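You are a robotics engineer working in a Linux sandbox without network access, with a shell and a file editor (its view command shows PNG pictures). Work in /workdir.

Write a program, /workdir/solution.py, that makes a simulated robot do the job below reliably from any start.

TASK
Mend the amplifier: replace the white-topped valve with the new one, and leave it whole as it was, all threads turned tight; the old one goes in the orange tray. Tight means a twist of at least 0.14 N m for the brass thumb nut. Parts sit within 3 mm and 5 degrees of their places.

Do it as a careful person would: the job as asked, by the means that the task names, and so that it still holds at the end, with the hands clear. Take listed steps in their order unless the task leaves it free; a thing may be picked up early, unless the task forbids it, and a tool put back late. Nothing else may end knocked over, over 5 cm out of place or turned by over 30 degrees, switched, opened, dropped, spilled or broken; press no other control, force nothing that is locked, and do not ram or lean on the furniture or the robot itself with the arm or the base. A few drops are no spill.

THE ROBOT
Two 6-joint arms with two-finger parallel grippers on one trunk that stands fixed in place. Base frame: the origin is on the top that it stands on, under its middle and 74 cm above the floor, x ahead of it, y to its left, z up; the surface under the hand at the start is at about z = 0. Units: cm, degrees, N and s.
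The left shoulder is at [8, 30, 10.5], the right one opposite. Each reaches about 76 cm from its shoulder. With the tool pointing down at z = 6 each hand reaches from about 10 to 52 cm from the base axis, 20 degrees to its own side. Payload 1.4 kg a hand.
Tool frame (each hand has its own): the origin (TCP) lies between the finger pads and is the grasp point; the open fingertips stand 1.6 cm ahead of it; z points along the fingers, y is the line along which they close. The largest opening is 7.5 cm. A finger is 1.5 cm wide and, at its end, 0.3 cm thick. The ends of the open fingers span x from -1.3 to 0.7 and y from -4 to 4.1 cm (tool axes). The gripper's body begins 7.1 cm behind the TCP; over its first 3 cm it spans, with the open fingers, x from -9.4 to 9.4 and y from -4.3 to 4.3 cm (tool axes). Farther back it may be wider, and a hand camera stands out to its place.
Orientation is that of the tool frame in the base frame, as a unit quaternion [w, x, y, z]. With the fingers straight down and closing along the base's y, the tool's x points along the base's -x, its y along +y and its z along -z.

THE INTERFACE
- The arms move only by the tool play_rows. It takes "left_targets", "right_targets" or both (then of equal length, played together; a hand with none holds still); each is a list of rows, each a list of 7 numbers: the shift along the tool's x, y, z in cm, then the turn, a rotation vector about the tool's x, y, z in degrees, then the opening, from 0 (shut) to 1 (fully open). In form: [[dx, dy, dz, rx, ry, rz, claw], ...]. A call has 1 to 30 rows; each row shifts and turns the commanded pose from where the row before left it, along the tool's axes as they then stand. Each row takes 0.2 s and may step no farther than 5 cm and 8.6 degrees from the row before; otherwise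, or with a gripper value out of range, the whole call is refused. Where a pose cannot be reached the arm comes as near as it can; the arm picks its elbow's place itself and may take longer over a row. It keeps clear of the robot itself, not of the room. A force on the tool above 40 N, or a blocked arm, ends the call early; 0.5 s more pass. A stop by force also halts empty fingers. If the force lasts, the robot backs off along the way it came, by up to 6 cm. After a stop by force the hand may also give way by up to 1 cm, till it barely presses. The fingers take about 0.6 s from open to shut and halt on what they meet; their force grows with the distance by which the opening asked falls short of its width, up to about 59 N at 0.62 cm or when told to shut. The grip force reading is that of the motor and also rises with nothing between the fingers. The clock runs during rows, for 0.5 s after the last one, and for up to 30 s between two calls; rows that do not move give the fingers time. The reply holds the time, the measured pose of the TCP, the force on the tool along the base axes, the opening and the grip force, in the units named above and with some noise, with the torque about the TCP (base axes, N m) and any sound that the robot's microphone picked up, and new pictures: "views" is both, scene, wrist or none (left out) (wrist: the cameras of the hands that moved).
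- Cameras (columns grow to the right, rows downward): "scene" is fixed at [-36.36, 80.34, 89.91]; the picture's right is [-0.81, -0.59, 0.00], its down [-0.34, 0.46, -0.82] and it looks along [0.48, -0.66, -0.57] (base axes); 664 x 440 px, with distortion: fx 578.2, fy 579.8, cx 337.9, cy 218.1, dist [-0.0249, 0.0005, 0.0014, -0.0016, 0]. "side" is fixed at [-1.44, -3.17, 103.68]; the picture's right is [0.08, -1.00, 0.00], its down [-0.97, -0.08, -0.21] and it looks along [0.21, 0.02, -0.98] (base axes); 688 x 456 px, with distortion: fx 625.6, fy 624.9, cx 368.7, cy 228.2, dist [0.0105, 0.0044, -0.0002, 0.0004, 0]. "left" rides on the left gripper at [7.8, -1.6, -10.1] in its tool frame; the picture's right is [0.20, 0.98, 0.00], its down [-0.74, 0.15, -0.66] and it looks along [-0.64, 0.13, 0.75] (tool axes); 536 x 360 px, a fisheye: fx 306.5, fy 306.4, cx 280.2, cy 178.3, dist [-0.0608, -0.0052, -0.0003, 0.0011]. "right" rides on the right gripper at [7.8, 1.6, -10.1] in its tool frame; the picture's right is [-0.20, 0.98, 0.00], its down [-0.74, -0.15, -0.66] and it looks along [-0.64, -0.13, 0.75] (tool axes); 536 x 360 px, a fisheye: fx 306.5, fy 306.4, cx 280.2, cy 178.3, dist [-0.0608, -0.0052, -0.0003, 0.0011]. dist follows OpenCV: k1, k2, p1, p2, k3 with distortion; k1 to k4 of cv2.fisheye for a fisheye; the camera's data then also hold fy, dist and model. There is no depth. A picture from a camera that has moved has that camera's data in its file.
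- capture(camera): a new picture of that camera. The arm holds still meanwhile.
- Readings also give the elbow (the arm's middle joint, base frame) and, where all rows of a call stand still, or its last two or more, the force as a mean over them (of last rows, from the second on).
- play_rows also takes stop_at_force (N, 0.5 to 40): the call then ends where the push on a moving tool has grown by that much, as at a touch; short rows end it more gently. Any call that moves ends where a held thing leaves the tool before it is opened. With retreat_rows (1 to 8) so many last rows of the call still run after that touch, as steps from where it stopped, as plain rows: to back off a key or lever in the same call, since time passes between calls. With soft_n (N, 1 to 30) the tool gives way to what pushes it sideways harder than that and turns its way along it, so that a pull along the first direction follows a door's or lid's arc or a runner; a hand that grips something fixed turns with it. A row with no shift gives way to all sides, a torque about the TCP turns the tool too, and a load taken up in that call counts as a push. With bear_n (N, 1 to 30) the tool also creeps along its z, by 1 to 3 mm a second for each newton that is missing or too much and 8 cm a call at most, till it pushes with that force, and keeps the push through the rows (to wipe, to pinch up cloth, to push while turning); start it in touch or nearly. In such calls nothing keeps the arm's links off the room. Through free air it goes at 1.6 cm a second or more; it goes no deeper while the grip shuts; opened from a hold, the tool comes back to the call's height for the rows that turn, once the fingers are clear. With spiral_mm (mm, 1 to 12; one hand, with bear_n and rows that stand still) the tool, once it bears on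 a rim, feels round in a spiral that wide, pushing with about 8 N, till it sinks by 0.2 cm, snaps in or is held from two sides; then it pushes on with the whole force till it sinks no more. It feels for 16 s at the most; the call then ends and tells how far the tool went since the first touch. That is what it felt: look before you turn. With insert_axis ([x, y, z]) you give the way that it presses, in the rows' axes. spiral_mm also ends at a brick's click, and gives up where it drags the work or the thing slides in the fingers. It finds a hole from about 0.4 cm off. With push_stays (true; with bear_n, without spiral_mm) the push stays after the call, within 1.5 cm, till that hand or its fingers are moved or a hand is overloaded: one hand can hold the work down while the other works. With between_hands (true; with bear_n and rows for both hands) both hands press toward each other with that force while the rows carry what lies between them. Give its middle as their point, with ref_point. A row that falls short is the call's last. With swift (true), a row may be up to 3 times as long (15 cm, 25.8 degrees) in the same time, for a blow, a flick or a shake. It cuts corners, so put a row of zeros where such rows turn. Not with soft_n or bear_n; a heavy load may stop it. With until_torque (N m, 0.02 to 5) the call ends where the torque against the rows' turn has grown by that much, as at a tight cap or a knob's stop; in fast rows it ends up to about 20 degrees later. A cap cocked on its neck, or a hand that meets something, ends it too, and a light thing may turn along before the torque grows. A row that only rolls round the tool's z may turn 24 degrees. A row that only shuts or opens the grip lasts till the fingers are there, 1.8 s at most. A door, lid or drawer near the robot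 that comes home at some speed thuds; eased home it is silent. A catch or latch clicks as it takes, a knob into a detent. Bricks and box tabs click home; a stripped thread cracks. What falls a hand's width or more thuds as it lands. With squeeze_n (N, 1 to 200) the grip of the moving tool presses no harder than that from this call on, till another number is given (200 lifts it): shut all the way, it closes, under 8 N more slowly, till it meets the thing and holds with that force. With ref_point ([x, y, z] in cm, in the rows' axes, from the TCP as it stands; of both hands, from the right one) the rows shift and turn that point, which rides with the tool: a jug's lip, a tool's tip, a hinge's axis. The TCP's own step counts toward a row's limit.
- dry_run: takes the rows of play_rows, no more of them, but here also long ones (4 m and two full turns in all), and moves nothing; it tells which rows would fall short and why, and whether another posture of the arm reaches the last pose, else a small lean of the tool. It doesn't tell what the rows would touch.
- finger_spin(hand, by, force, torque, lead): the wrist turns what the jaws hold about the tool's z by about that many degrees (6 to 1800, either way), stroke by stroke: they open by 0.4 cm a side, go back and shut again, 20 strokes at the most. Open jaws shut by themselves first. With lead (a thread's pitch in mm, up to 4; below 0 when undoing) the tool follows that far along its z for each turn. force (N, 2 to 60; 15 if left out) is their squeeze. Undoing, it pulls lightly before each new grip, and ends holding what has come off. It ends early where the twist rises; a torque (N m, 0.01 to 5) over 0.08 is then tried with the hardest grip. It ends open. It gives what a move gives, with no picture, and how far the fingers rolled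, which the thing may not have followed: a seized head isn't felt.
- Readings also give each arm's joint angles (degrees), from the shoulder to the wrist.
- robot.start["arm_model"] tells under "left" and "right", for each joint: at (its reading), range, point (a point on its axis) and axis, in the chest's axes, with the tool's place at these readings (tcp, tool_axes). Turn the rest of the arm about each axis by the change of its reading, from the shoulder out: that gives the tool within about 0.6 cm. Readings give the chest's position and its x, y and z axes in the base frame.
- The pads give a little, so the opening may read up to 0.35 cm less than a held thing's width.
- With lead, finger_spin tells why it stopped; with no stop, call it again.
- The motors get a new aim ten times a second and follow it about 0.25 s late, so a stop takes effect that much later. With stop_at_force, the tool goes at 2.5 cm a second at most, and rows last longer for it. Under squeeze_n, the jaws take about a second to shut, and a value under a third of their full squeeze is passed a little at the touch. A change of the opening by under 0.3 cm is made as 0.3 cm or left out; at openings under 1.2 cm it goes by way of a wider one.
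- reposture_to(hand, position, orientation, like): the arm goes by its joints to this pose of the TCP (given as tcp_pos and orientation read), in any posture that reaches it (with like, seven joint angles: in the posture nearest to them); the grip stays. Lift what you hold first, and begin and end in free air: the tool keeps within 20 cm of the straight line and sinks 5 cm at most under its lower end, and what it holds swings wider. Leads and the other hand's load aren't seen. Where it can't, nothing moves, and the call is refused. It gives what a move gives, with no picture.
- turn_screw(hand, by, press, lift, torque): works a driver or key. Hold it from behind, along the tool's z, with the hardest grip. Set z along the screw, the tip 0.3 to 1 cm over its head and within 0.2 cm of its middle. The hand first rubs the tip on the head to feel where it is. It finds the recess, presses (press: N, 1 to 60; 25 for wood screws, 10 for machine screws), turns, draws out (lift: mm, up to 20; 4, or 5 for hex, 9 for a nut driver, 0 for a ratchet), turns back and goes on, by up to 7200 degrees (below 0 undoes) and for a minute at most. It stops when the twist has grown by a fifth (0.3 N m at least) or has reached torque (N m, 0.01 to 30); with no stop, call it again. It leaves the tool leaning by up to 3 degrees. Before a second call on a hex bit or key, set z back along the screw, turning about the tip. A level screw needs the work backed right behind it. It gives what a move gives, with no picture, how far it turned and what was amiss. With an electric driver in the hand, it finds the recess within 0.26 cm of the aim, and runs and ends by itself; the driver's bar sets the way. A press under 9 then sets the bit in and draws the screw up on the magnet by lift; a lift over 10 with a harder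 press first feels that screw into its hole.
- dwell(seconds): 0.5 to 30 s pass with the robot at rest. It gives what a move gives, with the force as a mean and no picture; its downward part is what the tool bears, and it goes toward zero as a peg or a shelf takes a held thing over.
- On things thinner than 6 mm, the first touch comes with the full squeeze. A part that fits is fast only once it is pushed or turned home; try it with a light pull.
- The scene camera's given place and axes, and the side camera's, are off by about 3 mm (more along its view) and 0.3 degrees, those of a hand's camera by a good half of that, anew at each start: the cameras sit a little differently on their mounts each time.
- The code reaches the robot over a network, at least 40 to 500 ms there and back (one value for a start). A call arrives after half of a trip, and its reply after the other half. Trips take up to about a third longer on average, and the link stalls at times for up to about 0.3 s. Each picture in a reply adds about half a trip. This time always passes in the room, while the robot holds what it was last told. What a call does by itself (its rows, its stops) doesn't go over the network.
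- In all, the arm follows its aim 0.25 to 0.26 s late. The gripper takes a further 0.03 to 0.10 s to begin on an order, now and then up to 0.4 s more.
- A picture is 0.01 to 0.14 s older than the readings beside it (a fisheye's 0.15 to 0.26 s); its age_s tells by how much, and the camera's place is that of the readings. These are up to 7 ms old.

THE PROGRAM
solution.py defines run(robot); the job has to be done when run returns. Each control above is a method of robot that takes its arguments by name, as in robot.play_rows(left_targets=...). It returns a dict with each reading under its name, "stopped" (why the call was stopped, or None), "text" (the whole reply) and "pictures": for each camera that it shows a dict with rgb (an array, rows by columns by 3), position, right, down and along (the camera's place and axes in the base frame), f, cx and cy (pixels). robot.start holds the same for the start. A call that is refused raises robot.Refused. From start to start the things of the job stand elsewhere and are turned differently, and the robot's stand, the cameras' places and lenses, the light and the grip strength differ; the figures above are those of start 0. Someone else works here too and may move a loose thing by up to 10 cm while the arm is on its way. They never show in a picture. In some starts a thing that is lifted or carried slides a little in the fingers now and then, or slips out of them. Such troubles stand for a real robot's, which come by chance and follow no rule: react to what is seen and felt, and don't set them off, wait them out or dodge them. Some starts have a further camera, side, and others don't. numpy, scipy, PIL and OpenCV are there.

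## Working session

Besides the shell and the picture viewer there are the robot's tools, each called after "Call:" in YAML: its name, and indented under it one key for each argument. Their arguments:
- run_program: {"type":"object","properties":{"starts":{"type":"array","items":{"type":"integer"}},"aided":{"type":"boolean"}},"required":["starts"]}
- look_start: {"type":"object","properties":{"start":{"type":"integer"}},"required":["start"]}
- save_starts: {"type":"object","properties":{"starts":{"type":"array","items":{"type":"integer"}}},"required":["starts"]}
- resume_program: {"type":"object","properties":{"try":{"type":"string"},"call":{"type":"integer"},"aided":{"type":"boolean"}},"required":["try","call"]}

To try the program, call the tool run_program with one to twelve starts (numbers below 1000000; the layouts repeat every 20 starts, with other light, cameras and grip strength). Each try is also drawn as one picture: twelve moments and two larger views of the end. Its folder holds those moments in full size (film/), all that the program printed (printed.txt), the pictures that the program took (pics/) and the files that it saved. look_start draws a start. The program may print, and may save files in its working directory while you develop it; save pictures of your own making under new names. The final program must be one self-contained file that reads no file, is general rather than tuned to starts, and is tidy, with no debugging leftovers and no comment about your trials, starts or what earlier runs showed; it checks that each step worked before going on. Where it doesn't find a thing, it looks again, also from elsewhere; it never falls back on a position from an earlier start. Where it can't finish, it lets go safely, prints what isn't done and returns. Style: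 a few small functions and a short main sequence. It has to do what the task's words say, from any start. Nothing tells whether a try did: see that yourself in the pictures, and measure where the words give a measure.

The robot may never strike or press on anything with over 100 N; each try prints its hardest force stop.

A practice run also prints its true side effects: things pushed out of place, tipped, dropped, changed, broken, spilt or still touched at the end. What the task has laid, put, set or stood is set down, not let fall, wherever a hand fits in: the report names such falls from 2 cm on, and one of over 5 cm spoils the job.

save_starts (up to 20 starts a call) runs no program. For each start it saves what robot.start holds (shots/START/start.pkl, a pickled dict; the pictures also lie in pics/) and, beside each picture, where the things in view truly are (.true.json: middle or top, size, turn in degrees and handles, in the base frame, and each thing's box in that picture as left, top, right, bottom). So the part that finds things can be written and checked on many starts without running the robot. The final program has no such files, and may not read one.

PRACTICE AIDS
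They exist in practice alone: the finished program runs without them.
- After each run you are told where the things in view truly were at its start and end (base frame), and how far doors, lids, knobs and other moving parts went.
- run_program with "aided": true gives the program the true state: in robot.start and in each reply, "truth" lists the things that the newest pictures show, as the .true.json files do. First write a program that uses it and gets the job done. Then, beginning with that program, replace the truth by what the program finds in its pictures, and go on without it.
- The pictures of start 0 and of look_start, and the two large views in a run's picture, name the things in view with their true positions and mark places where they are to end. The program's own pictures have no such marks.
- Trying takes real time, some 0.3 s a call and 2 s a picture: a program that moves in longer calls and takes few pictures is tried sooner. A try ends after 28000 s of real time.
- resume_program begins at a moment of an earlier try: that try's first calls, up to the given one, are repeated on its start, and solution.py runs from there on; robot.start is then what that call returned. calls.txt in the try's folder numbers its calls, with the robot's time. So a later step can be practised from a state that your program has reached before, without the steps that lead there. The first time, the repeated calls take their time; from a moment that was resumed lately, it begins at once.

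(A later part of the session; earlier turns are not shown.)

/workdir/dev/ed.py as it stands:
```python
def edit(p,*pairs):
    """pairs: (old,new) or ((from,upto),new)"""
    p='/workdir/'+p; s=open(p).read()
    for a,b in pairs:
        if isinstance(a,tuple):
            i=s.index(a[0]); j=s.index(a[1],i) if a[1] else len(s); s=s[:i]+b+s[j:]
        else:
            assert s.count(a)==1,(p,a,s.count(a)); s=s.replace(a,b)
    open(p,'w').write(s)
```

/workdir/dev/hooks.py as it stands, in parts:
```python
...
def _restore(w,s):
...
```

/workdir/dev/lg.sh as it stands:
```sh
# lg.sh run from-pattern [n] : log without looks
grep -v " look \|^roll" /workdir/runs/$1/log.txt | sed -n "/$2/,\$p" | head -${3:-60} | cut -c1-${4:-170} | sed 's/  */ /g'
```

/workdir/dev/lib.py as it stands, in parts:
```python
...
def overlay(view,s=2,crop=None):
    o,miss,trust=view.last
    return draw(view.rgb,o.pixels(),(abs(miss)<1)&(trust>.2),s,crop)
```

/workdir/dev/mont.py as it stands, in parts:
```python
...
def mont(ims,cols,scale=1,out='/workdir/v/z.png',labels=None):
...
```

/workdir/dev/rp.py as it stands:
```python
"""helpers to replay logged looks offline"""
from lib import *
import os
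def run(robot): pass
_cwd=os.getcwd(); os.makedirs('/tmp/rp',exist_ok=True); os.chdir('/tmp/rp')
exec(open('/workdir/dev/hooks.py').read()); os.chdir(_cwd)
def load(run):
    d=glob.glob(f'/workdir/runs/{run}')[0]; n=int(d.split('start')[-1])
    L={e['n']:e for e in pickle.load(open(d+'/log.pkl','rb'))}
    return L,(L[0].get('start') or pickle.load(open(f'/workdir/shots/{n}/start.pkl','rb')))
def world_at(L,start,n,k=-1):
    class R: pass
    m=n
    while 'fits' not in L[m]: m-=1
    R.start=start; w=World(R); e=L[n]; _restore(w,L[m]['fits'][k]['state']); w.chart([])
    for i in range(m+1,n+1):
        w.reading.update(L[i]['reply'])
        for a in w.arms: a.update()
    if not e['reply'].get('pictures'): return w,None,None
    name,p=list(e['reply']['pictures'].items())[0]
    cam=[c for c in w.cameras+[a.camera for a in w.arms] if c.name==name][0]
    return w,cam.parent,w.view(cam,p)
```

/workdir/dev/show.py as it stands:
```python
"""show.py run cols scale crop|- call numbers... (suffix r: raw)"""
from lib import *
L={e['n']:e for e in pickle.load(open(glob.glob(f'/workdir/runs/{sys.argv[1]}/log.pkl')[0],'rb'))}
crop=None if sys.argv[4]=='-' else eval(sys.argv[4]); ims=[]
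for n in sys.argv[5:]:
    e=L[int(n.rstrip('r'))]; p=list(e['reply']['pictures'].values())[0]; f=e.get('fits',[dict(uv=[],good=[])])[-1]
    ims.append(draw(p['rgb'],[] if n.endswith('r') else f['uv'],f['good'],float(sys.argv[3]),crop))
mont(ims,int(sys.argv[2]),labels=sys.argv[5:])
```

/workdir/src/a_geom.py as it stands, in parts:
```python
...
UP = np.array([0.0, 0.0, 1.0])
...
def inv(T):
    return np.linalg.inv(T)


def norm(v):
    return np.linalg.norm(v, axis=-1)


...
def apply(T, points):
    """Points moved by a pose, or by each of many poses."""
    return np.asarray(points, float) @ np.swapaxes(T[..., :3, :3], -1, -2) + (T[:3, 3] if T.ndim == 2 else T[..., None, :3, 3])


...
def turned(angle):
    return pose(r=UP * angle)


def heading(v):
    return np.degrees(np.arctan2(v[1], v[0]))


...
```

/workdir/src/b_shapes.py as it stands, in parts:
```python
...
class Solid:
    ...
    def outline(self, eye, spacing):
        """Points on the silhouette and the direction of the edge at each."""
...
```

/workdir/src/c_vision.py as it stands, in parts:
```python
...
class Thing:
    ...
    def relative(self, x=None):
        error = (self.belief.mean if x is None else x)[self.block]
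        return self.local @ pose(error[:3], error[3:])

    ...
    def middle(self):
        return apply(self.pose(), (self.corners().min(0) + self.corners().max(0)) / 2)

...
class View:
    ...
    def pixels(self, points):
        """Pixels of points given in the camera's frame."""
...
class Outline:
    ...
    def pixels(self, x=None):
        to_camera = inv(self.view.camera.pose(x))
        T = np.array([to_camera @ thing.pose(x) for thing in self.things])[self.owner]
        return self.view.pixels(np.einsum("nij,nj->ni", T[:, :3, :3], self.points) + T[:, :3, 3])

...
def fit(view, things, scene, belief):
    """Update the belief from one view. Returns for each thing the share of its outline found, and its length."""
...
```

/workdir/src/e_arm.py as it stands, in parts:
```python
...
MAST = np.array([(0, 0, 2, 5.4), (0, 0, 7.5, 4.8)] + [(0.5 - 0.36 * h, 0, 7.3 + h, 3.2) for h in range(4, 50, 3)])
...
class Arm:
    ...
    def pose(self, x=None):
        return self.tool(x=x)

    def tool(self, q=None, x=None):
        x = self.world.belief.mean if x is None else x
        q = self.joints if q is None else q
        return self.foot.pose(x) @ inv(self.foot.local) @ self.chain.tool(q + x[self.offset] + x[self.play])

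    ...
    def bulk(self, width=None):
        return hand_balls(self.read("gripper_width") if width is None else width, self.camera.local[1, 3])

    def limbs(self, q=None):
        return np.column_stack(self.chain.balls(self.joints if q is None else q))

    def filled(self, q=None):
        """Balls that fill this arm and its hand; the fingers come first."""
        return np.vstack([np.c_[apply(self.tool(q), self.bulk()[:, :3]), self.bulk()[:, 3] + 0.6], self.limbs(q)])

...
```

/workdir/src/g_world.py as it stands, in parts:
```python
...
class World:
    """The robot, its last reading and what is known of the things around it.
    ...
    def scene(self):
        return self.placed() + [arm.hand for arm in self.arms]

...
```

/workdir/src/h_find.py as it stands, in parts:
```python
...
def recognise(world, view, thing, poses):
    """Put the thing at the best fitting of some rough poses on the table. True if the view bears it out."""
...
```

```bash
cd /workdir; bash dev/lg.sh 017_start2 put_in_tray 75 | grep -v "^cand"; grep -h "pop" -B1 runs/017_*/log.txt | cut -c1-100
```

```text
===== put_in_tray 0 t 604.1 call 350
direct valve -3.10 left [ 0. -0.5 8.19] tilt 18 [31.72 11.09 1.18] lean 62
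pull 0.8 [-0.03 -0.03 0.04] [0.09 0.4 0.07] [-1.6 4.9 -7.3]
pull 1.2 [ 0.13 -0.07 0.07] [ 0.04 0.88 -0.17] [-2. 4.8 -9.9]
pull 1.6 [-0.03 -0.09 0.19] [ 0.15 0.95 -0.02] [ 0. 4.5 -10.6]
pull 2.0 [ 0.17 -0.11 0.42] [ 0.04 1.18 -0.17] [ -1.7 3.1 -13.7]
 #366 play_rows 627.1 ['heard: pop']
pull 2.4 [-0.04 -0.11 1.74] [ 0.08 1.01 -0.01] [ 0. -3. -2.4]
direct valve -2.14 left [ 0.01 -0.43 8.31] tilt 18 [31.72 11.09 1.18] lean 62
recognise valve [0.57]
===== plug_in 0 t 646.8 call 379
direct new valve -inf left [ 0.26 -0.26 8.25] tilt 10 [14.21 -5.94 4. ] lean 0
handover -5.659521470164901 ('right', 'tilt 120 cam 0.9', array([38.09, -9.62, 31.44]), array([-0.54, 0.84, 0.01]), 'tilt 16 yaw -15')
direct new valve -inf left [-0.03 0.96 2.66] tilt 120 [14.21 -5.94 4. ] lean 0
handover -2.7090801838060243 ('right', 'tilt 120 cam 0.9', array([ 24.37, -11.76, 27.22]), array([-0.16, 0.96, 0.21]), 'tilt 16 yaw -15')
direct new valve -1.81 left [ 0.4 -0.11 8.25] tilt 15 [14.21 -5.94 4. ] lean 0
 misfit [0.13 0.08 0.1 ] [ 0.19 -0.24 -0.13] [-1.2 3.3 -2.2]
 misfit [0.02 0.07 0. ] [ 0. -0.29 0.18] [ 0.3 -2. 1.8]
 misfit [ 0.04 -0.01 1.1 ] [ 0.6 -0.14 -0.08] [ 1.8 -6.2 6.7]
 lowered new valve 0 [1.1]
 misfit [ 0.03 -0.01 0.64] [ 0.4 -0.02 -0.12] [ 1.4 -3.8 10.5]
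 misfit [ 0.04 -0.01 0.58] [ 0.48 -0.13 -0.13] [ 1.2 -3.1 13.6]
 misfit [ 0.05 -0.01 0.53] [ 0.47 -0.08 -0.07] [ 0.8 3.3 13. ]
 misfit [ 0.04 -0.01 0.46] [ 0.5 0.01 -0.08] [ 2. 0.9 17.1]
 #440 play_rows 730.6 ['heard: snap']
 misfit [ 0.02 -0.01 0.01] [ 0.04 0.35 -0.16] [ 3.4 -2.3 21.3]
 misfit [0.08 0. 0.25] [ 0.28 0.94 -0.21] [-0.7 5.8 -3.3]
MISHAP the new valve does not sit in its place [('plug_in', 1556), ('leave_seated', 1387)]
===== plug_in 1 t 736.5 call 446
recognise amplifier [0.59]
direct new valve -2.52 right [0.37 0. 8.25] tilt 10 [14.12 -5.94 4. ] lean 0
pull 0.8 [ 0.04 -0.06 0.07] [ 0.44 0.25 -0.03] [ -2. -5. -10.]
pull 1.2 [-0.02 -0.03 0.21] [0.8 0.4 0.06] [ 1.5 -5.2 -15.5]
 #467 play_rows 764.1 ['heard: pop']
pull 1.6 [0.03 0.1 1.3 ] [0.47 0.25 0.09] [ 1.4 -2.3 -4.5]
pull 2.0 [0.03 0.03 1.81] [0.15 0. 0.22] [ 1.2 -0.1 -3. ]
direct new valve -1.18 right [0.47 0.03 8.42] tilt 10 [14.12 -5.94 4. ] lean 0
 misfit [ 0.16 0.01 -0.01] [-0.05 -0.26 0.08] [-1.2 -2.9 -3.6]
 misfit [ 0.03 -0.03 0.04] [-0.07 -0.19 -0.03] [-1.7 -2.4 -3.4]
 misfit [ 0.05 -0.01 1.09] [-0.57 0.1 -0.02] [1.5 3.8 7.8]
 lowered new valve 0 [1.09]
 misfit [ 0.05 -0.01 0.67] [-0.48 0.19 0.03] [ 0.7 0.2 11.4]
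 misfit [ 0.05 -0.01 0.63] [-0.43 0.23 -0.07] [ 0.4 0.1 14.6]
 misfit [ 0.05 -0.01 0.57] [-0.49 0.14 0.15] [-0.7 0.1 16.5]
 #487 play_rows 784.7 ['heard: snap']
 misfit [ 0.05 -0.01 0.11] [-0.15 0.17 0.16] [-2.4 -2.1 16.5]
 misfit [ 0.11 -0.02 0.22] [-0.34 -0.24 0.24] [-2.4 -3.9 -4.3]
MISHAP the new valve does not sit in its place [('plug_in', 1556), ('leave_seated', 1387)]
===== plug_in 2 t 791.2 call 493
recognise amplifier [0.58]
direct new valve -2.49 right [0.37 0. 8.25] tilt 10 [14.13 -5.94 4. ] lean 0
pull 0.8 [ 0.02 -0.05 0.05] [0.44 0.25 0.09] [ -0.9 -4. -11.7]
pull 1.2 [-0.02 -0.01 0.11] [ 0.77 0.28 -0.16] [ -1.1 -3.6 -12.4]
pull 1.6 [ 0.07 -0.03 0.39] [0.77 0.38 0.07] [ -1.5 -2.4 -12.9]
 #512 play_rows 818.2 ['heard: pop']
pull 2.0 [-0.02 0.08 1.87] [ 0.18 0.22 -0.13] [ 0.7 0.5 -3.3]
direct new valve -1.25 right [0.32 0.04 8.37] tilt 9 [14.13 -5.94 4. ] lean 0
 misfit [-0.11 -0.16 0.01] [-0.22 0.13 -0.19] [-1.3 -5.5 -3.4]
 misfit [-0. -0.01 -0.01] [ 0.01 0.1 -0.02] [1.8 1.7 0.7]
 misfit [ 0.06 -0. 1.1 ] [-0.79 0.21 0.05] [1.6 3. 7.1]
 lowered new valve 0 [1.1]
 misfit [ 0.06 -0.01 0.66] [-0.73 0.37 0.02] [ 1.5 -0.5 11.4]
 misfit [ 0.06 -0. 0.61] [-0.52 0.32 0.08] [ 2.2 -1. 15.5]
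 misfit [ 0.06 -0. 0.57] [-0.55 0.24 0.14] [-0.8 -2.2 17. ]
 #536 play_rows 841.5 ['heard: snap']
 misfit [ 0.07 -0.01 0.13] [-0.16 0.13 0.22] [-0.5 -0.5 17.4]
 misfit [ 0.06 -0.01 0.12] [-0.16 0.22 0.25] [-2.1 1.9 22.6]
 misfit [ 0.05 -0.01 0.09] [-0.07 0.23 0.21] [-3.6 0.8 23.3]
 misfit [ 0.15 -0.08 0.51] [-1.8 1.98 -0.01] [-0.8 -3.2 -3.3]
MISHAP the new valve does not sit in its place [('plug_in', 1556), ('leave_seated', 1387)]
===== plug_in 3 t 851.0 call 546
recognise amplifier [0.59]
pull 1.6 [0.05 0.04 0.2 ] [-0.07  0.9   0.14] [ -2.1  -3.2 -13. ]
  #318 play_rows 632.7 ['heard: pop']
--
pull 2.0 [0.09 0.18 0.13] [ 0.9   1.12 -0.32] [ -1.6  -5.1 -10. ]
  #359 play_rows 721.5 ['heard: pop']
--
pull 2.0 [0.07 0.04 0.08] [-1.    1.35  0.34] [ -3.8  -2.2 -14.7]
  #311 play_rows 641.6 ['heard: pop']
--
pull 2.0 [ 0.17 -0.11  0.42] [ 0.04  1.18 -0.17] [ -1.7   3.1 -13.7]
  #366 play_rows 627.1 ['heard: pop']
--
pull 1.2 [-0.02 -0.03  0.21] [0.8  0.4  0.06] [  1.5  -5.2 -15.5]
  #467 play_rows 764.1 ['heard: pop']
--
pull 1.6 [ 0.07 -0.03  0.39] [0.77 0.38 0.07] [ -1.5  -2.4 -12.9]
  #512 play_rows 818.2 ['heard: pop']
--
pull 1.6 [0.12 0.06 0.19] [-0.41  0.65  0.31] [ -2.4  -1.9 -13.5]
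  #315 play_rows 587.6 ['heard: pop']
--
pull 2.0 [ 0.   -0.13  0.37] [ 0.43  1.26 -0.01] [ -1.5   3.1 -12.6]
  #349 play_rows 662.8 ['heard: pop']
```

```bash
cd /workdir; bash dev/lg.sh 017_start11 plug_in 150 230 | grep -v "^cand\|twist\|recognise amp"
```

```text
===== plug_in 0 t 746.2 call 372
direct new valve -inf left [ 0.26 -0.26 8.25] tilt 10 [24.18 8.5 4. ] lean 0
handover -2.883015255634521 ('right', 'tilt 75 cam 1.0', array([ 40.48, -11.46, 20.47]), array([-0.5 , 0.58, 0.64]), 'tilt 10 yaw -0')
direct new valve -inf left [0.02 0.88 3.4 ] tilt 75 [24.18 8.5 4. ] lean 0
handover -1.945262448047644 ('right', 'tilt 75 cam 1.0', array([ 31.42, -14.95, 15.22]), array([-0.63, 0.56, 0.53]), 'tilt 10 yaw -0')
direct new valve -1.27 left [ 0.25 -0.03 8.18] tilt 10 [24.18 8.5 4. ] lean 0
 misfit [-0.13 -0.03 0.12] [-0.01 0.27 0.25] [ 0.1 -0.6 -0.6]
 misfit [-0.04 -0.04 -0.02] [-0.32 0.03 0.47] [ 2. -0.4 -0.7]
 misfit [0.03 0.02 1.06] [0.05 0.09 0.08] [ 4. -4.4 7.2]
 lowered new valve 0 [1.06]
 misfit [0.05 0.02 0.64] [-0.13 0.29 0.22] [ 2.5 -2.2 10.8]
 misfit [0.05 0.01 0.6 ] [-0.16 0.33 0.28] [ 1.2 -0.6 13.1]
 misfit [0.06 0.02 0.53] [-0.05 0.38 0.16] [ 0.4 -1.3 16.3]
 misfit [0.05 0.02 0.47] [-0.14 0.44 0.2 ] [ 1.6 -0.6 19.1]
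 #427 play_rows 843.9 ['heard: snap']
 misfit [0.04 0.01 0.07] [-0.1 0.43 0.2 ] [ 0.8 0.3 19.7]
 misfit [0.06 0. 0.21] [-0.28 0.64 0.62] [-4.7 4.8 -4.5]
===== put_guard_on 0 t 850.6 call 433
direct guard -2.36 right [0.53 0. 0.45] tilt 20 [24.2 8.51 14.8 ] lean 0
 #441 play_rows 869.6 ["right hand out of reach, approached as far as the arm can: row 6 (row 6: the arm would meet the robot's body; short by 0.5 cm and 0.0 degrees)"]
MISHAP the right arm was stopped [('put_guard_on', 1561), ('bring', 1296), ('pick', 1265), ('reach', 1230), ('settle', 741)]
===== put_guard_on 1 t 869.6 call 441
recognise guard [0.97]
direct guard -2.21 right [0.53 0. 0.45] tilt 20 [24.14 8.52 14.8 ] lean 0
 #460 play_rows 905.6 ["right hand out of reach, approached as far as the arm can: row 6 (row 6: the arm would meet the robot's body; short by 0.5 cm and 0.0 degrees)"]
MISHAP the right arm was stopped [('put_guard_on', 1561), ('bring', 1296), ('pick', 1265), ('reach', 1230), ('settle', 741)]
===== put_guard_on 2 t 905.6 call 460
recognise guard [0.97]
direct guard -2.21 right [0.53 0. 0.45] tilt 20 [24.15 8.52 14.8 ] lean 0
 #479 play_rows 941.9 ["right hand out of reach, approached as far as the arm can: row 5 (row 5: the arm would meet the robot's body; short by 0.6 cm and 0.0 degrees)"]
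MISHAP the right arm was stopped [('put_guard_on', 1561), ('bring', 1296), ('pick', 1265), ('reach', 1230), ('settle', 741)]
===== put_guard_on 3 t 941.9 call 479
recognise guard [0.97]
direct guard -2.21 right [0.53 0. 0.45] tilt 20 [24.14 8.52 14.8 ] lean 0
 #497 play_rows 976.5 ["right hand out of reach, approached as far as the arm can: row 5 (row 5: the arm would meet the robot's body; short by 0.5 cm and 0.0 degrees)"]
MISHAP the right arm was stopped [('put_guard_on', 1561), ('bring', 1296), ('pick', 1265), ('reach', 1230), ('settle', 741)]
===== put_guard_on 4 t 976.5 call 497
recognise guard [0.97]
direct guard -2.18 right [0.53 0. 0.45] tilt 20 [24.14 8.52 14.8 ] lean 0
direct guard -0.73 right [ 0.38 -0. 0.31] tilt 20 [24.14 8.52 14.8 ] lean 0
 misfit [ 0.18 -0.11 -0.01] [0.19 0.27 0.07] [-1.2 -3.8 -3.9]
 misfit [ 0.05 -0.11 -0.08] [ 0.09 -0.03 0.12] [ 0.6 1.3 -1.9]
 misfit [-0.01 -0.05 -0.05] [-0.03 0.06 0.02] [-3.7 -7.7 -6.2]
 misfit [ 0.01 -0.06 0.25] [ 0.44 -0.88 -0. ] [1.9 7.4 3.3]
 lowered guard 0 [0.1 0.4]
 misfit [-0.05 -0.06 -0. ] [0.15 0.02 0.01] [-3.9 -8.3 -5.2]
===== put_nut_on 0 t 1054.3 call 553
direct thumb nut -2.29 left [0.35 0. 1.91] tilt 9 [31.8 14.52 15.4 ] lean 0
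direct thumb nut -0.84 left [0.46 0.01 1.88] tilt 9 [31.8 14.52 15.4 ] lean 0
 misfit [ 0.01 -0.05 -0. ] [ 0.08 -0.19 -0.02] [ 6.3 -3.9 3.9]
 misfit [-0.11 -0.05 -0.07] [-0.12 -0.31 -0.03] [ 4.8 -1.7 3.5]
 lowered thumb nut 0 [-0.07]
stroke left 20 h 0.64 t 1108.8
stroke left 20 h 0.60 t 1122.9
stroke left 20 h 0.56 t 1136.5
stroke left 20 h 0.54 t 1151.3
stroke left 20 h 0.49 t 1164.7
stroke left 20 h 0.45 t 1177.5
stroke left 20 h 0.41 t 1191.7
stroke left 20 h 0.36 t 1205.3
stroke left 20 h 0.32 t 1219.2
stroke left 22 h 0.26 t 1233.4
stroke left 22 h 0.21 t 1247.3
stroke left 22 h 0.17 t 1262.0
stroke left 22 h 0.18 t 1276.2
===== put_nut_on 0 t 1280.5 call 675
direct thumb nut -2.38 left [0.31 0.18 1.91] tilt 9 [16.54 2.59 15.4 ] lean 0
direct thumb nut -0.96 left [0.4 0.23 1.77] tilt 9 [16.54 2.59 15.4 ] lean 0
 misfit [-0.02 0. -0. ] [-0.25 0.68 -0.02] [-0.3 4.5 -4.1]
 misfit [-0.04 -0.01 0.39] [-0.68 0.99 -0.11] [ 0.8 2.2 -0.1]
 lowered thumb nut 0 [0.39]
 misfit [-0.04 0.04 -0.04] [ 0.03 0.28 -0.17] [ 0.1 0.3 -2.1]
 misfit [0. 0.04 0.36] [-0.84 0.91 0.03] [ 0.8 -4.8 5.6]
 lowered thumb nut 1 [0.36]
 misfit [-0. -0.13 0.08] [-0.41 0.51 0.2 ] [ 1.9 2.4 -1.2]
 misfit [-0.12 0.02 -0.03] [-0.21 0.25 -0.06] [-0.3 0.3 -0.8]
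 misfit [0. 0.02 0.05] [-0.12 0.19 -0.11] [-0.9 3.7 -3.1]
 misfit [0.1 0.12 0.34] [-0.38 0.31 -0.04] [ 2. -3.9 7.6]
 lowered thumb nut 2 [0.34]
MISHAP the thumb nut is not where it was [('put_nut_on', 1575), ('tighten', 1492), ('come_to_nut', 1422), ('reach', 1228), ('confirm', 981)]
===== put_nut_on 1 t 1372.5 call 751
MISHAP the thumb nut is not where it was [('put_nut_on', 1575), ('tighten', 1492), ('come_to_nut', 1422), ('reach', 1228), ('confirm', 981)]
===== put_nut_on 2 t 1388.5 call 760
MISHAP the thumb nut is not where it was [('put_nut_on', 1575), ('tighten', 1492), ('come_to_nut', 1422), ('reach', 1228), ('confirm', 981)]
===== put_nut_on 3 t 1405.3 call 769
MISHAP the thumb nut is not where it was [('put_nut_on', 1575), ('tighten', 1492), ('come_to_nut', 1422), ('reach', 1228), ('confirm', 981)]
===== put_nut_on 4 t 1421.4 call 778
MISHAP the thumb nut is not where it was [('put_nut_on', 1575), ('tighten', 1492), ('come_to_nut', 1422), ('reach', 1228), ('confirm', 981)]
===== put_nut_on 5 t 1437.3 call 787
MISHAP the thumb nut is not where it was [('put_nut_on', 1575), ('tighten', 1492), ('come_to_nut', 1422), ('reach', 1228), ('confirm', 981)]
===== stand_back 0 t 1453.4 call 796
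```

```bash
cd /workdir; grep -n "look\|misfit\|lowered" runs/017_start11/log.txt | awk -F'#' '{split($2,a," "); if (a[1]!="") n=a[1]; if (n>=678 && n<=752) print}' | cut -d: -f2- | cut -c1-130 | sed 's/valve [0-9./]* //g'
```

```text
  #679 look le ampli 0.63/155 guard 0.00/0 nut 0.00/0 nut 0.89/47
  #683 look le ampli 0.43/121 guard 0.00/0 nut 0.00/0 nut 0.81/52
  #683 look le ampli 0.43/121 guard 0.00/0 nut 0.00/0 nut 0.81/52
  #692 look le ampli 0.47/139 guard 0.00/0 nut 0.00/0 nut 0.67/42
  #692 look le ampli 0.47/139 guard 0.00/0 nut 0.00/0 nut 0.66/41
  #694 look le ampli 0.84/174 guard 0.97/428 nut 0.00/0 nut 0.60/43
  #694 look le ampli 0.84/174 guard 0.97/428 nut 0.00/0 nut 0.68/40
  #703 look le ampli 0.86/207 guard 0.95/424 nut 0.00/0 nut 0.75/40
  #703 look le ampli 0.86/207 guard 0.95/424 nut 0.00/0 nut 0.79/39
   misfit [-0.02  0.   -0.  ] [-0.25  0.68 -0.02] [-0.3  4.5 -4.1]
  #705 look le ampli 0.81/211 guard 0.96/422 nut 0.00/0 nut 0.65/40
  #705 look le ampli 0.81/211 guard 0.96/422 nut 0.00/0 nut 0.68/40
   misfit [-0.04 -0.01  0.39] [-0.68  0.99 -0.11] [ 0.8  2.2 -0.1]
 lowered thumb nut 0 [0.39]
  #715 look le ampli 0.81/211 guard 0.94/421 nut 0.00/0 nut 0.82/39
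  #715 look le ampli 0.81/212 guard 0.94/421 nut 0.00/0 nut 0.76/38
   misfit [-0.04  0.04 -0.04] [ 0.03  0.28 -0.17] [ 0.1  0.3 -2.1]
  #717 look le ampli 0.79/212 guard 0.95/426 nut 0.00/0 nut 0.67/39
  #717 look le ampli 0.78/212 guard 0.95/426 nut 0.00/0 nut 0.74/38
   misfit [0.   0.04 0.36] [-0.84  0.91  0.03] [ 0.8 -4.8  5.6]
 lowered thumb nut 1 [0.36]
  #727 look le ampli 0.82/205 guard 0.95/424 nut 0.00/0 nut 0.67/39
  #727 look le ampli 0.83/205 guard 0.95/424 nut 0.00/0 nut 0.67/39
   misfit [-0.   -0.13  0.08] [-0.41  0.51  0.2 ] [ 1.9  2.4 -1.2]
  #736 look le ampli 0.81/216 guard 0.95/420 nut 0.00/0 nut 0.67/39
  #736 look le ampli 0.81/216 guard 0.95/420 nut 0.00/0 nut 0.67/39
   misfit [-0.12  0.02 -0.03] [-0.21  0.25 -0.06] [-0.3  0.3 -0.8]
  #745 look le ampli 0.78/208 guard 0.95/421 nut 0.00/0 nut 0.67/39
  #745 look le ampli 0.78/208 guard 0.95/421 nut 0.00/0 nut 0.67/39
   misfit [0.   0.02 0.05] [-0.12  0.19 -0.11] [-0.9  3.7 -3.1]
  #747 look le ampli 0.78/222 guard 0.95/422 nut 0.00/0 nut 0.67/39
  #747 look le ampli 0.78/222 guard 0.95/422 nut 0.00/0 nut 0.67/39
   misfit [0.1  0.12 0.34] [-0.38  0.31 -0.04] [ 2.  -3.9  7.6]
 lowered thumb nut 2 [0.34]
  #751 look le ampli 0.84/149 guard 0.70/424 nut 0.00/0 nut 0.04/48 valve 0.43/21
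  #751 look le ampli 0.83/149 guard 0.70/423 nut 0.00/0 valve 0.43/21
  #751 look le ampli 0.85/149 guard 0.69/424 nut 0.00/0 nut 0.04/48 valve 0.43/21
  #751 look le ampli 0.86/149 guard 0.69/424 nut 0.00/0 valve 0.43/21
```

```bash
cd /workdir/dev; python3 show.py 017_start11 3 3.5 225,115,335,215 703r 705r 747r 703 705 747; cat > /tmp/a.py <<'E'
import sys; sys.path.insert(0,'/workdir/dev')
from rp import *
L,st=load('017_start11')
for n in (692,694,703,705,715,717,727,736,745,747,751):
    tr=L[n]['reply']['truth']; print(n,[(t['centre'],t['tilt']) for t in tr if t['name']=='brass thumb nut'],L[n-1]['reply'].get('left_gripper_width'))
E
python3 /tmp/a.py; sed -n 110,251p ../src/c_vision.py
```

```text
692 [([32.2, 14.4, 15.7], 0), ([12.5, -12.8, 2.1], 0)] 1.97
694 [([32.2, 14.4, 15.7], 0), ([17.2, 2.4, 18.0], 1)] 1.97
703 [([32.2, 14.4, 15.7], 0), ([16.8, 2.7, 17.2], 0)] 1.97
705 [([32.2, 14.4, 15.7], 0), ([16.8, 2.7, 16.8], 1)] 1.97
715 [([32.2, 14.4, 15.7], 0), ([16.8, 2.7, 17.2], 1)] 1.97
717 [([32.2, 14.4, 15.7], 0), ([16.8, 2.8, 16.8], 1)] 1.97
727 [([32.2, 14.4, 15.7], 0), ([16.9, 2.7, 17.4], 1)] 1.97
736 [([32.2, 14.4, 15.7], 0), ([16.7, 2.7, 17.3], 2)] 1.97
745 [([32.2, 14.4, 15.7], 0), ([16.7, 2.8, 17.4], 2)] 1.97
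747 [([32.2, 14.4, 15.7], 0), ([16.7, 2.9, 16.8], 2)] 1.97
751 [([32.2, 14.4, 15.7], 0), ([15.8, 4.2, 15.7], 96)] 3.48
            t = np.arctan2(norm(flat), points[..., 2])[..., None]
            xy = unit(flat) * t * np.polyval([*k[3::-1], 1], np.minimum(t * t, 3))
        else:
            xy = flat / np.maximum(points[..., 2:], 1e-3)
            r = np.minimum(np.sum(xy * xy, -1, keepdims=True), 2)
            xy = xy * (np.polyval([k[4], k[1], k[0], 1], r) + 2 * (xy @ k[[3, 2]])[..., None]) + r * k[[3, 2]]
        return xy * self.focal + self.middle

    def rays(self, uv):
        K = np.array([[self.focal[0], 0, self.middle[0]], [0, self.focal[1], self.middle[1]], [0, 0, 1]])
        undistort = cv2.fisheye.undistortPoints if self.fisheye else cv2.undistortPoints
        xy = undistort(np.asarray(uv, float).reshape(-1, 1, 2), K, self.dist)[:, 0]
        return unit(np.c_[xy, np.ones(len(xy))])

    def shows(self, uv, border=4):
        inside = ((uv > border) & (uv < self.size - 1 - border)).all(-1)
        return inside & (norm((uv - self.middle) / self.focal) < 0.93)

    def probe(self, image, points):
        """What an image of this view holds at points of the room, and whether they lie in it."""
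        uv = self.pixels(apply(inv(self.eye), points))
        return sample(image, uv), self.shows(uv)


def first_hits(view, things, uv):
    """For each pixel the nearest solid (None for the table or an arm) and its distance."""
    rays, eye = view.rays(uv), view.camera.pose()
    along = rays @ view.centres.T
    blocked = (along > 0) & (norm(view.centres) ** 2 - along ** 2 < view.radii ** 2)
    solids, depths = [None], [np.where(blocked, along, 1e4).min(1)]
    for thing in things:
        C = inv(thing.pose()) @ eye
        local = rays @ C[:3, :3].T
        for solid in thing.solids:
            solids.append(solid)
            depths.append(solid.depth(C[:3, 3], local))
    return np.array(solids, object)[np.argmin(depths, 0)], np.min(depths, 0)


class Outline:
    """The visible outline of some things in a view, with the change of colour expected across it."""

    def __init__(self, view, things, scene):
        self.view, self.things = view, things
        rows = []
        for k, thing in enumerate(things):
            C = inv(view.camera.pose()) @ thing.pose()
            eye = inv(C)[:3, 3]
            for solid in (s for s in thing.solids if s.seen):
                points, along = solid.outline(eye, 4 * norm(solid.centre - eye) / view.focal[0])
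                uv = view.pixels(apply(C, np.stack([points, points + along * 0.01, points * 0.99 + solid.centre * 0.01])))
                out = unit(uv[1] - uv[0])[:, ::-1] * [1, -1]
                out *= np.sign(np.sum(out * (uv[0] - uv[2]), 1))[:, None]
                rows.append((points, uv[0], out, np.full(len(out), k), np.full(len(out), solid), norm(points - eye)))
        points, uv, out, owner, solid, depth = map(np.concatenate, zip(*rows))
        keep = view.shows(uv)
        hit, far = first_hits(view, scene, np.clip(np.vstack([uv - out * 0.7, uv + out * 2]), 0, view.size))
        (inner, outer), far = hit.reshape(2, -1), far[len(uv):]
        inside = np.array([s.colour for s in solid])
        outside = np.array([s.colour if s else "table" for s in outer])
        keep &= (inner == solid) & (inside != outside) & (far > depth - 1)
        self.points, self.out, self.owner, self.solid = points[keep], out[keep], owner[keep], solid[keep]
        self.jump = (tones([COLOURS[c] for c in inside]) - tones([COLOURS[c] for c in outside]))[keep]
        self.shiny = ((inside == "metal") | (outside == "metal"))[keep]

    def pixels(self, x=None):
        to_camera = inv(self.view.camera.pose(x))
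        T = np.array([to_camera @ thing.pose(x) for thing in self.things])[self.owner]
        return self.view.pixels(np.einsum("nij,nj->ni", T[:, :3, :3], self.points) + T[:, :3, 3])

    def jacobian(self, x, free):
        uv = self.pixels(x)
        return uv, np.stack([self.pixels(x + 1e-3 * step) - uv for step in np.eye(len(x))[free]], -1) * 1e3

    def agreement(self, image, uv, gap):
        """How well (0 to 1) the colours to both sides of the pixels uv[..., point, :] fit the outline."""
        seen = sample(image, uv - self.out * gap) - sample(image, uv + self.out * gap)
        size = np.maximum(norm(self.jump), 0.1)
        along = np.sum(seen * self.jump, -1) / size
        fit = along * np.abs(along) / (norm(seen) + 1e-6) / size
        return np.clip(np.where(self.shiny, np.maximum(fit, np.minimum(norm(seen) * 3, 0.5)), fit) * 1.4, 0, 1)

    def edges(self, uv, reach):
        """The offset in pixels from each point to the fitting edge nearby, and the trust in it."""
        offsets = np.arange(-reach - 0.5, reach + 0.6, 0.5)
        line = uv + offsets[:, None, None] * self.out
        slope = norm(sample(self.view.light, line + self.out * 0.7) - sample(self.view.light, line - self.out * 0.7))
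        before, here, after = slope[:-2], slope[1:-1], slope[2:]
        trust = self.agreement(self.view.tones, line[1:-1], 1.6) * here / (here + 0.012) * (here >= before) * (here > after)
        best = (trust * here ** 0.3 * np.exp(-(offsets[1:-1, None] / reach) ** 2)).argmax(0), np.arange(len(uv))
        peak = 0.25 * (after - before)[best] / np.maximum((2 * here - before - after)[best], 1e-3)
        return offsets[1:-1][best[0]] + np.clip(peak, -0.25, 0.25), trust[best]


def search(outline, belief, free, rounds=7, tries=500):
    """Move the estimate to where the outline fits best, by ever narrower random draws from the prior."""
    uv, J = outline.jacobian(belief.mean, free)
    root = np.linalg.cholesky(belief.cov[np.ix_(free, free)] + 1e-9 * np.eye(len(free)))
    _, gain, modes = np.linalg.svd(J.reshape(-1, len(free)) @ root / np.sqrt(len(uv)), full_matrices=False)
    basis = root @ modes[gain > 1].T
    if gain[0] < 1.5:
        return
    moves, gain = (J @ basis).reshape(-1, basis.shape[1]).T, gain[gain > 1]
    rng, elite = np.random.default_rng(0), np.zeros((1, len(gain)))
    for spread in np.geomspace(1.3 * gain[0], 0.8, rounds):
        blur = np.clip(spread / 3, 1, 4)
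        draws = elite[rng.integers(len(elite), size=tries)] + rng.normal(size=(tries, len(gain))) * np.minimum(spread / gain, 1.3)
        draws = np.vstack([elite, draws])
        image = cv2.GaussianBlur(outline.view.tones, (0, 0), blur * 0.7)
        score = outline.agreement(image, uv + (draws @ moves).reshape(len(draws), -1, 2), 1.5 * blur).mean(1)
        elite = draws[np.argsort(0.002 * np.sum(draws ** 2, 1) - score)[:12]]
    belief.mean[free] += basis @ elite[0]


def fit(view, things, scene, belief):
    """Update the belief from one view. Returns for each thing the share of its outline found, and its length."""
    outline = Outline(view, things, scene)
    free = np.unique(view.camera.blocks() + [i for thing in things for i in thing.blocks()])
    prior, P = belief.mean.copy(), belief.cov[:, free]
    if len(outline.owner) >= 8:
        search(outline, belief, free)
    for reach, tolerance, renew in ((4, 2.0, True), (2.5, 1.0, False), (2, 0.6, True)):
        outline = Outline(view, things, scene) if renew else outline
        if len(outline.owner) < 8:
            belief.mean = prior
            return [(0.0, 0)] * len(things)
        uv, J = outline.jacobian(belief.mean, free)
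        H = np.einsum("ni,nik->nk", outline.out, J)
        miss, trust = outline.edges(uv, reach)
        wanted = miss + H @ (belief.mean - prior)[free]
        for _ in range(5):
            weighted = H.T * trust / (1 + (miss / tolerance) ** 2) ** 2
            gain = P @ inv(np.eye(len(free)) + weighted @ H @ P[free])
            belief.mean = prior + gain @ weighted @ wanted
            miss = wanted - H @ (belief.mean - prior)[free]
    shrink = gain @ weighted @ H @ P.T
    belief.cov = belief.cov - (shrink + shrink.T) / 2
    found = (np.abs(miss) < 1) & (trust > 0.2)
    view.last = outline, miss, trust  # DEV
    return [(found[outline.owner == k].sum() / max(1, n), n) for k, n in enumerate(np.bincount(outline.owner, minlength=len(things)))]
```

View /workdir/v/z.png

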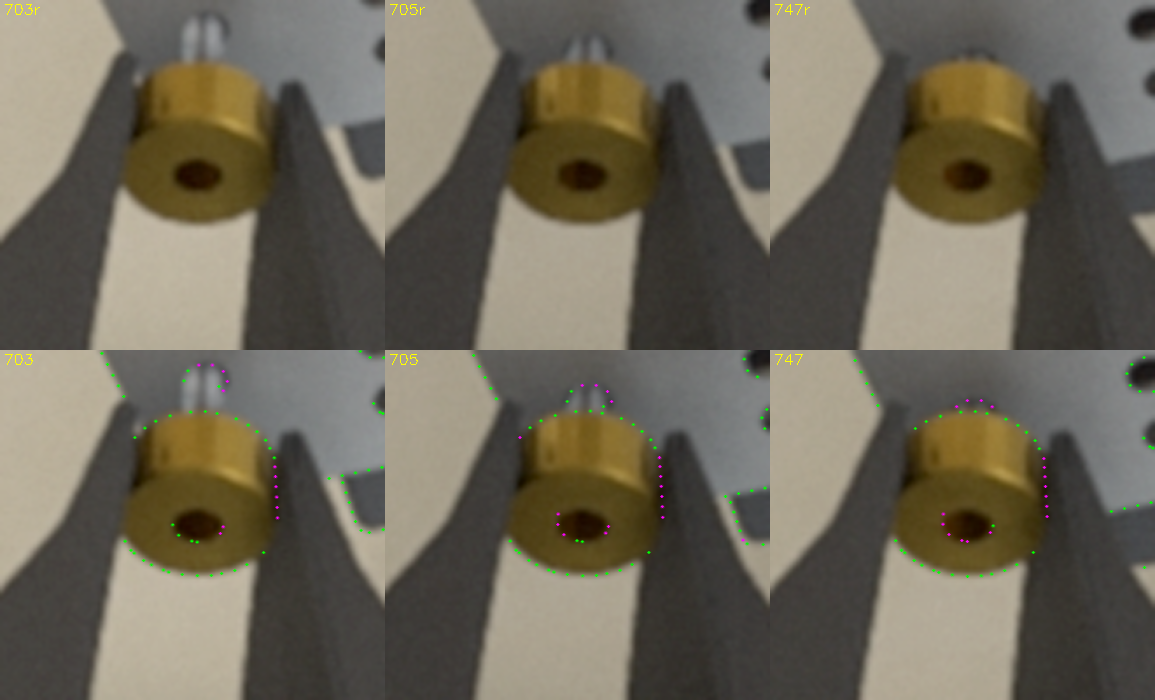

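```bash
cd /workdir/dev; cat > inhand.py <<'E'
"""inhand.py run index-of-thing truthname zoff: estimated minus true height of a thing at each look"""
from rp import *
L,st=load(sys.argv[1]); name,zo=sys.argv[3],float(sys.argv[4]); lo,hi=(int(x) for x in sys.argv[5:7])
class R: start=st
w=World(R)
for n,e in L.items():
  for i in eval(sys.argv[2]):
    if lo<=n<=hi and 'fits' in e and i in e['fits'][0]['things']:
        out=[]
        for f in e['fits']:
            if i not in f['things']: continue
            _restore(w,f['state']); t=w.things[i]; c=apply(t.pose(),UP*zo)
            tr=[np.array(x['centre']) for x in e['reply'].get('truth',[]) if x['name']==name]
            if tr: out.append('%s dz %.2f (%.2f)'%(t.relative()[:3,3] if t.parent in w.arms else '',(c-min(tr,key=lambda p:norm(p-c)))[2],f['res'][f['things'].index(i)][0]))
        print(n,' | '.join(out))
E
python3 inhand.py 017_start11 4,5 'brass thumb nut' .75 553 585;python3 inhand.py 017_start11 4, 'brass thumb nut' .75 676 750 | head -0; python3 inhand.py 017_start11 5, 'brass thumb nut' .75 676 750; python3 inhand.py 017_start0 4, 'brass thumb nut' .75 459 490;  python3 inhand.py 017_start0 5, 'brass thumb nut' .75 588 625
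```

```text
Traceback (most recent call last):
  File "/workdir/dev/inhand.py", line 12, in <module>
    _restore(w,f['state']); t=w.things[i]; c=apply(t.pose(),UP*zo)
    ^^^^^^^^
NameError: name '_restore' is not defined
Traceback (most recent call last):
  File "/workdir/dev/inhand.py", line 12, in <module>
    _restore(w,f['state']); t=w.things[i]; c=apply(t.pose(),UP*zo)
    ^^^^^^^^
NameError: name '_restore' is not defined
Traceback (most recent call last):
  File "/workdir/dev/inhand.py", line 12, in <module>
    _restore(w,f['state']); t=w.things[i]; c=apply(t.pose(),UP*zo)
    ^^^^^^^^
NameError: name '_restore' is not defined
Traceback (most recent call last):
  File "/workdir/dev/inhand.py", line 12, in <module>
    _restore(w,f['state']); t=w.things[i]; c=apply(t.pose(),UP*zo)
    ^^^^^^^^
NameError: name '_restore' is not defined
Traceback (most recent call last):
  File "/workdir/dev/inhand.py", line 12, in <module>
    _restore(w,f['state']); t=w.things[i]; c=apply(t.pose(),UP*zo)
    ^^^^^^^^
NameError: name '_restore' is not defined
```

```bash
cd /workdir/dev; echo "restore=_restore" >> rp.py; sed -i 's/_restore(w/restore(w/' inhand.py; python3 inhand.py 017_start11 4, 'brass thumb nut' .75 553 585; echo; python3 inhand.py 017_start11 5, 'brass thumb nut' .75 676 750; echo; python3 inhand.py 017_start0 4, 'brass thumb nut' .75 459 490; echo;  python3 inhand.py 017_start0 5, 'brass thumb nut' .75 588 625
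```

```text
558  dz -0.05 (0.87)
561  dz -0.05 (0.58) |  dz -0.05 (0.84)
568 [-0.15  0.01  1.93] dz -0.02 (0.63) | [-0.17  0.02  1.97] dz -0.06 (0.59)
570 [-0.17  0.01  1.95] dz -0.09 (0.64) | [-0.18  0.02  1.98] dz -0.11 (0.63)
574 [-0.17  0.02  1.96] dz -0.05 (0.64) | [-0.21  0.02  2.02] dz -0.10 (0.66)
576 [-0.18  0.02  1.97] dz -0.02 (0.71) | [-0.2   0.03  2.02] dz -0.06 (0.72)
580  dz 0.06 (0.92)
583  dz 0.06 (0.78) |  dz 0.06 (0.78)

679  dz -0.05 (0.89)
683  dz -0.05 (0.81) |  dz -0.05 (0.81)
692 [-0.17 -0.01  1.82] dz 0.02 (0.67) | [-0.22  0.01  1.89] dz -0.04 (0.66)
694 [-0.18 -0.    1.84] dz -0.13 (0.60) | [-0.23  0.02  1.9 ] dz -0.18 (0.68)
703 [-0.27  0.02  1.94] dz -0.15 (0.75) | [-0.3   0.02  1.97] dz -0.18 (0.79)
705 [-0.3   0.02  1.97] dz -0.26 (0.65) | [-0.3   0.02  1.97] dz -0.26 (0.68)
715 [-0.31  0.02  1.98] dz -0.19 (0.82) | [-0.33  0.03  2.  ] dz -0.21 (0.76)
717 [-0.32  0.03  1.99] dz -0.27 (0.67) | [-0.34  0.03  2.02] dz -0.29 (0.74)
727 [-0.36  0.03  2.03] dz -0.27 (0.67) | [-0.38  0.04  2.05] dz -0.29 (0.67)
736 [-0.38  0.04  2.05] dz -0.28 (0.67) | [-0.4   0.04  2.08] dz -0.30 (0.67)
745 [-0.38  0.04  2.05] dz -0.30 (0.67) | [-0.38  0.04  2.05] dz -0.30 (0.67)
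747 [-0.38  0.04  2.05] dz -0.31 (0.67) | [-0.39  0.04  2.05] dz -0.32 (0.67)

463  dz -0.05 (0.90)
466  dz -0.05 (0.93) |  dz -0.05 (0.95)
470 [-0.01 -0.    2.01] dz 0.06 (0.78) | [-0.02  0.    2.03] dz 0.04 (0.82)
472 [-0.02  0.    2.03] dz 0.00 (0.76) | [-0.04  0.01  2.06] dz -0.03 (0.76)
474 [-0.03  0.    2.04] dz -0.05 (0.78) | [-0.08  0.02  2.11] dz -0.11 (0.82)
476 [-0.04  0.01  2.04] dz -0.02 (0.84) | [-0.06  0.02  2.07] dz -0.05 (0.82)
480  dz 0.06 (0.84) |  dz 0.06 (0.84)
483  dz 0.07 (0.93)
487  dz 0.08 (0.78) |  dz 0.06 (0.78)

593  dz -0.05 (0.96)
596  dz -0.05 (0.93)
600 [-0.01 -0.03  1.89] dz 0.01 (0.91)
602 [-0.02 -0.03  1.9 ] dz -0.05 (0.86)
609 [-0.02 -0.03  1.9 ] dz -0.05 (0.80) | [-0.01 -0.04  1.89] dz -0.04 (0.80)
611 [-0.01 -0.04  1.91] dz -0.04 (0.86)
615  dz 0.09 (0.96)
618  dz 0.08 (0.96)
622  dz 0.06 (0.89)
```

```bash
cd /workdir/dev; cat > /tmp/a.py <<'E'
import sys; sys.path.insert(0,'/workdir/dev')
from rp import *
L,st=load('017_start11')
for n in (441,479):
    w,_,_=world_at(L,st,n); l,r=w.arms; print(n,r.joints,r.tool()[:3,3])
    A=r.filled()
    for B in (MAST,l.filled()):
        d=norm(A[:,None,:3]-B[:,:3])-A[:,3,None]-B[:,3]; i,j=np.unravel_index(d.argmin(),d.shape); print(d.min(),i,j,len(l.bulk()),A[i],B[j])
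    print(r.limbs())
E
python3 /tmp/a.py | head -18; for s in 13 5 8; do grep -B3 "did not stay" ../runs/017_start$s/log.txt | cut -c1-120; done; python3 show.py 017_start13 3 1 - 321r; cp ../v/z.png ../v/a.png;  python3 show.py 017_start5 3 1 - 325r; cp ../v/z.png ../v/b.png; python3 show.py 017_start8 3 1 - 360r; cp ../v/z.png ../v/c.png; python3 show.py 017_start0 3 1 - 337r; python3 -c "
import cv2,numpy as np
I=[cv2.imread('/workdir/v/%s.png'%c)[:360,:536] for c in 'abcz']; cv2.imwrite('/workdir/v/z.png',np.vstack([np.hstack(I[:2]),np.hstack(I[2:])]))"
```

```text
441 [ 90.64  38.27  72.37  69.34  70.52 -95.29] [ 3.68 13.46  2.98]
2.2540397149479476 25 1 45 [ 0.15  8.43 10.51  1.9 ] [0.  0.  7.5 4.8]
2.4843853783741583 58 48 45 [ 5.46 19.39 20.83  4.  ] [ 4.45 30.42 20.44  4.6 ]
[[  6.01 -30.     4.43   5.5 ]
 [  5.99 -28.    10.52   5.  ]
 [  5.95 -24.73  14.67   4.8 ]
 [  5.91 -21.46  18.81   4.6 ]
 [  5.88 -18.19  22.96   4.4 ]
 [  5.84 -14.92  27.1    4.2 ]
 [  5.8  -11.65  31.25   5.  ]
 [  5.79 -10.93  37.2    4.  ]
 [  5.74  -6.07  35.41   4.  ]
 [  5.68  -1.2   33.61   4.  ]
 [  5.63   3.66  31.82   4.  ]
 [  5.57   8.53  30.03   4.  ]
 [  5.52  13.39  28.23   4.  ]
 [  5.46  19.39  20.83   4.  ]]
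479 [ 87.04  39.63  70.37  71.72  70.6  -99.07] [ 6.58 13.59  2.88]
roll [(96, 170), (46, 80), (37, 345), (37, 40)]
roll [(124, 355), (58, 170), (47, 85), (39, 215)]
recognise valve [0.35]
MISHAP the valve did not stay where it was put [('put_in_tray', 1539), ('set_down', 1320)]
roll [(116, 170), (60, 345), (50, 75), (48, 5)]
roll [(142, 0), (74, 175), (64, 195), (58, 265)]
recognise valve [0.45]
MISHAP the valve did not stay where it was put [('put_in_tray', 1539), ('set_down', 1320)]
roll [(147, 10), (146, 315), (145, 305), (142, 155)]
roll [(143, 305), (139, 320), (139, 295), (139, 145)]
recognise valve [0.45]
MISHAP the valve did not stay where it was put [('put_in_tray', 1539), ('set_down', 1320)]
```

View /workdir/v/z.png

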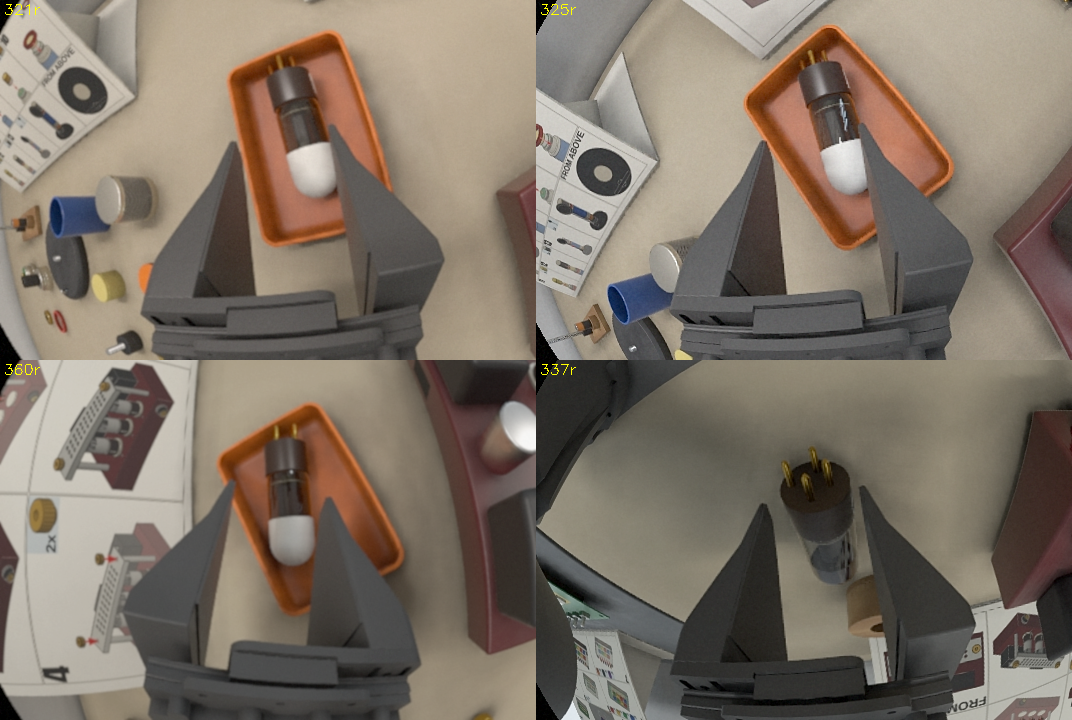

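```bash
cd /workdir/dev; cat > /tmp/e.py <<'E'
import sys; sys.path.insert(0,'/workdir/dev')
from ed import edit
edit('src/c_vision.py',('''            weighted = H.T * trust / (1 + (miss / tolerance) ** 2) ** 2
''','''            weights = (outline.owner == np.arange(len(things))[:, None]) * trust / (1 + (miss / tolerance) ** 2) ** 2
            weighted = H.T * weights.sum(0) - (weights @ H).T / (weights.sum(1) + 1) @ weights
'''),
('''Returns for each thing the share of its outline found, and its length."""''','''Returns for each thing the share of its outline found, and its length.

    Blur makes a thing look a little larger or smaller all round, so that part of the misses is not used.
    """'''))
E
python3 /tmp/e.py; cat > /tmp/a.py <<'E'
import sys; sys.path.insert(0,'/workdir/dev')
from rp import *
import lib; lib.P=lambda *a:None
ims=[];lab=[]
def shot(v,t,l):
    uv=v.pixels(apply(inv(v.camera.pose()),t.middle()[None]))[0]; ims.append(overlay(v,2,(uv[0]-70,max(0,uv[1]-95),uv[0]+70,max(0,uv[1]-95)+190))); lab.append(l)
for run,n in (('017_start13',321),('017_start5',325),('017_start8',360)):
    L,st=load(run); w,a,v=world_at(L,st,n); t=w.old; a.held=None
    tr=[x for x in L[n]['reply']['truth'] if x['name']=='white-topped valve'][0]
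    T=pose([*tr['centre'][:2],.4])@turned(heading(t.pose()[:3,2]))@t.rests[0]
    print(recognise(w,v,t,[T])); r=fit(v,[t],w.scene(),w.belief); shot(v,t,'%.2f/%d'%r[0])
for run,n in (('017_start0',337),('017_start0',333),('017_start2',446),('017_start2',558),('017_start2',440)):
    L,st=load(run)
    while 'fits' not in L[n]: n+=1
    w,a,v=world_at(L,st,n,0); t=w.new
    r=fit(v,[t],w.scene(),w.belief); shot(v,t,'%.2f/%d'%r[0])
mont(ims,4,labels=lab)
E
python3 /tmp/a.py
```

```text
False
False
True
```

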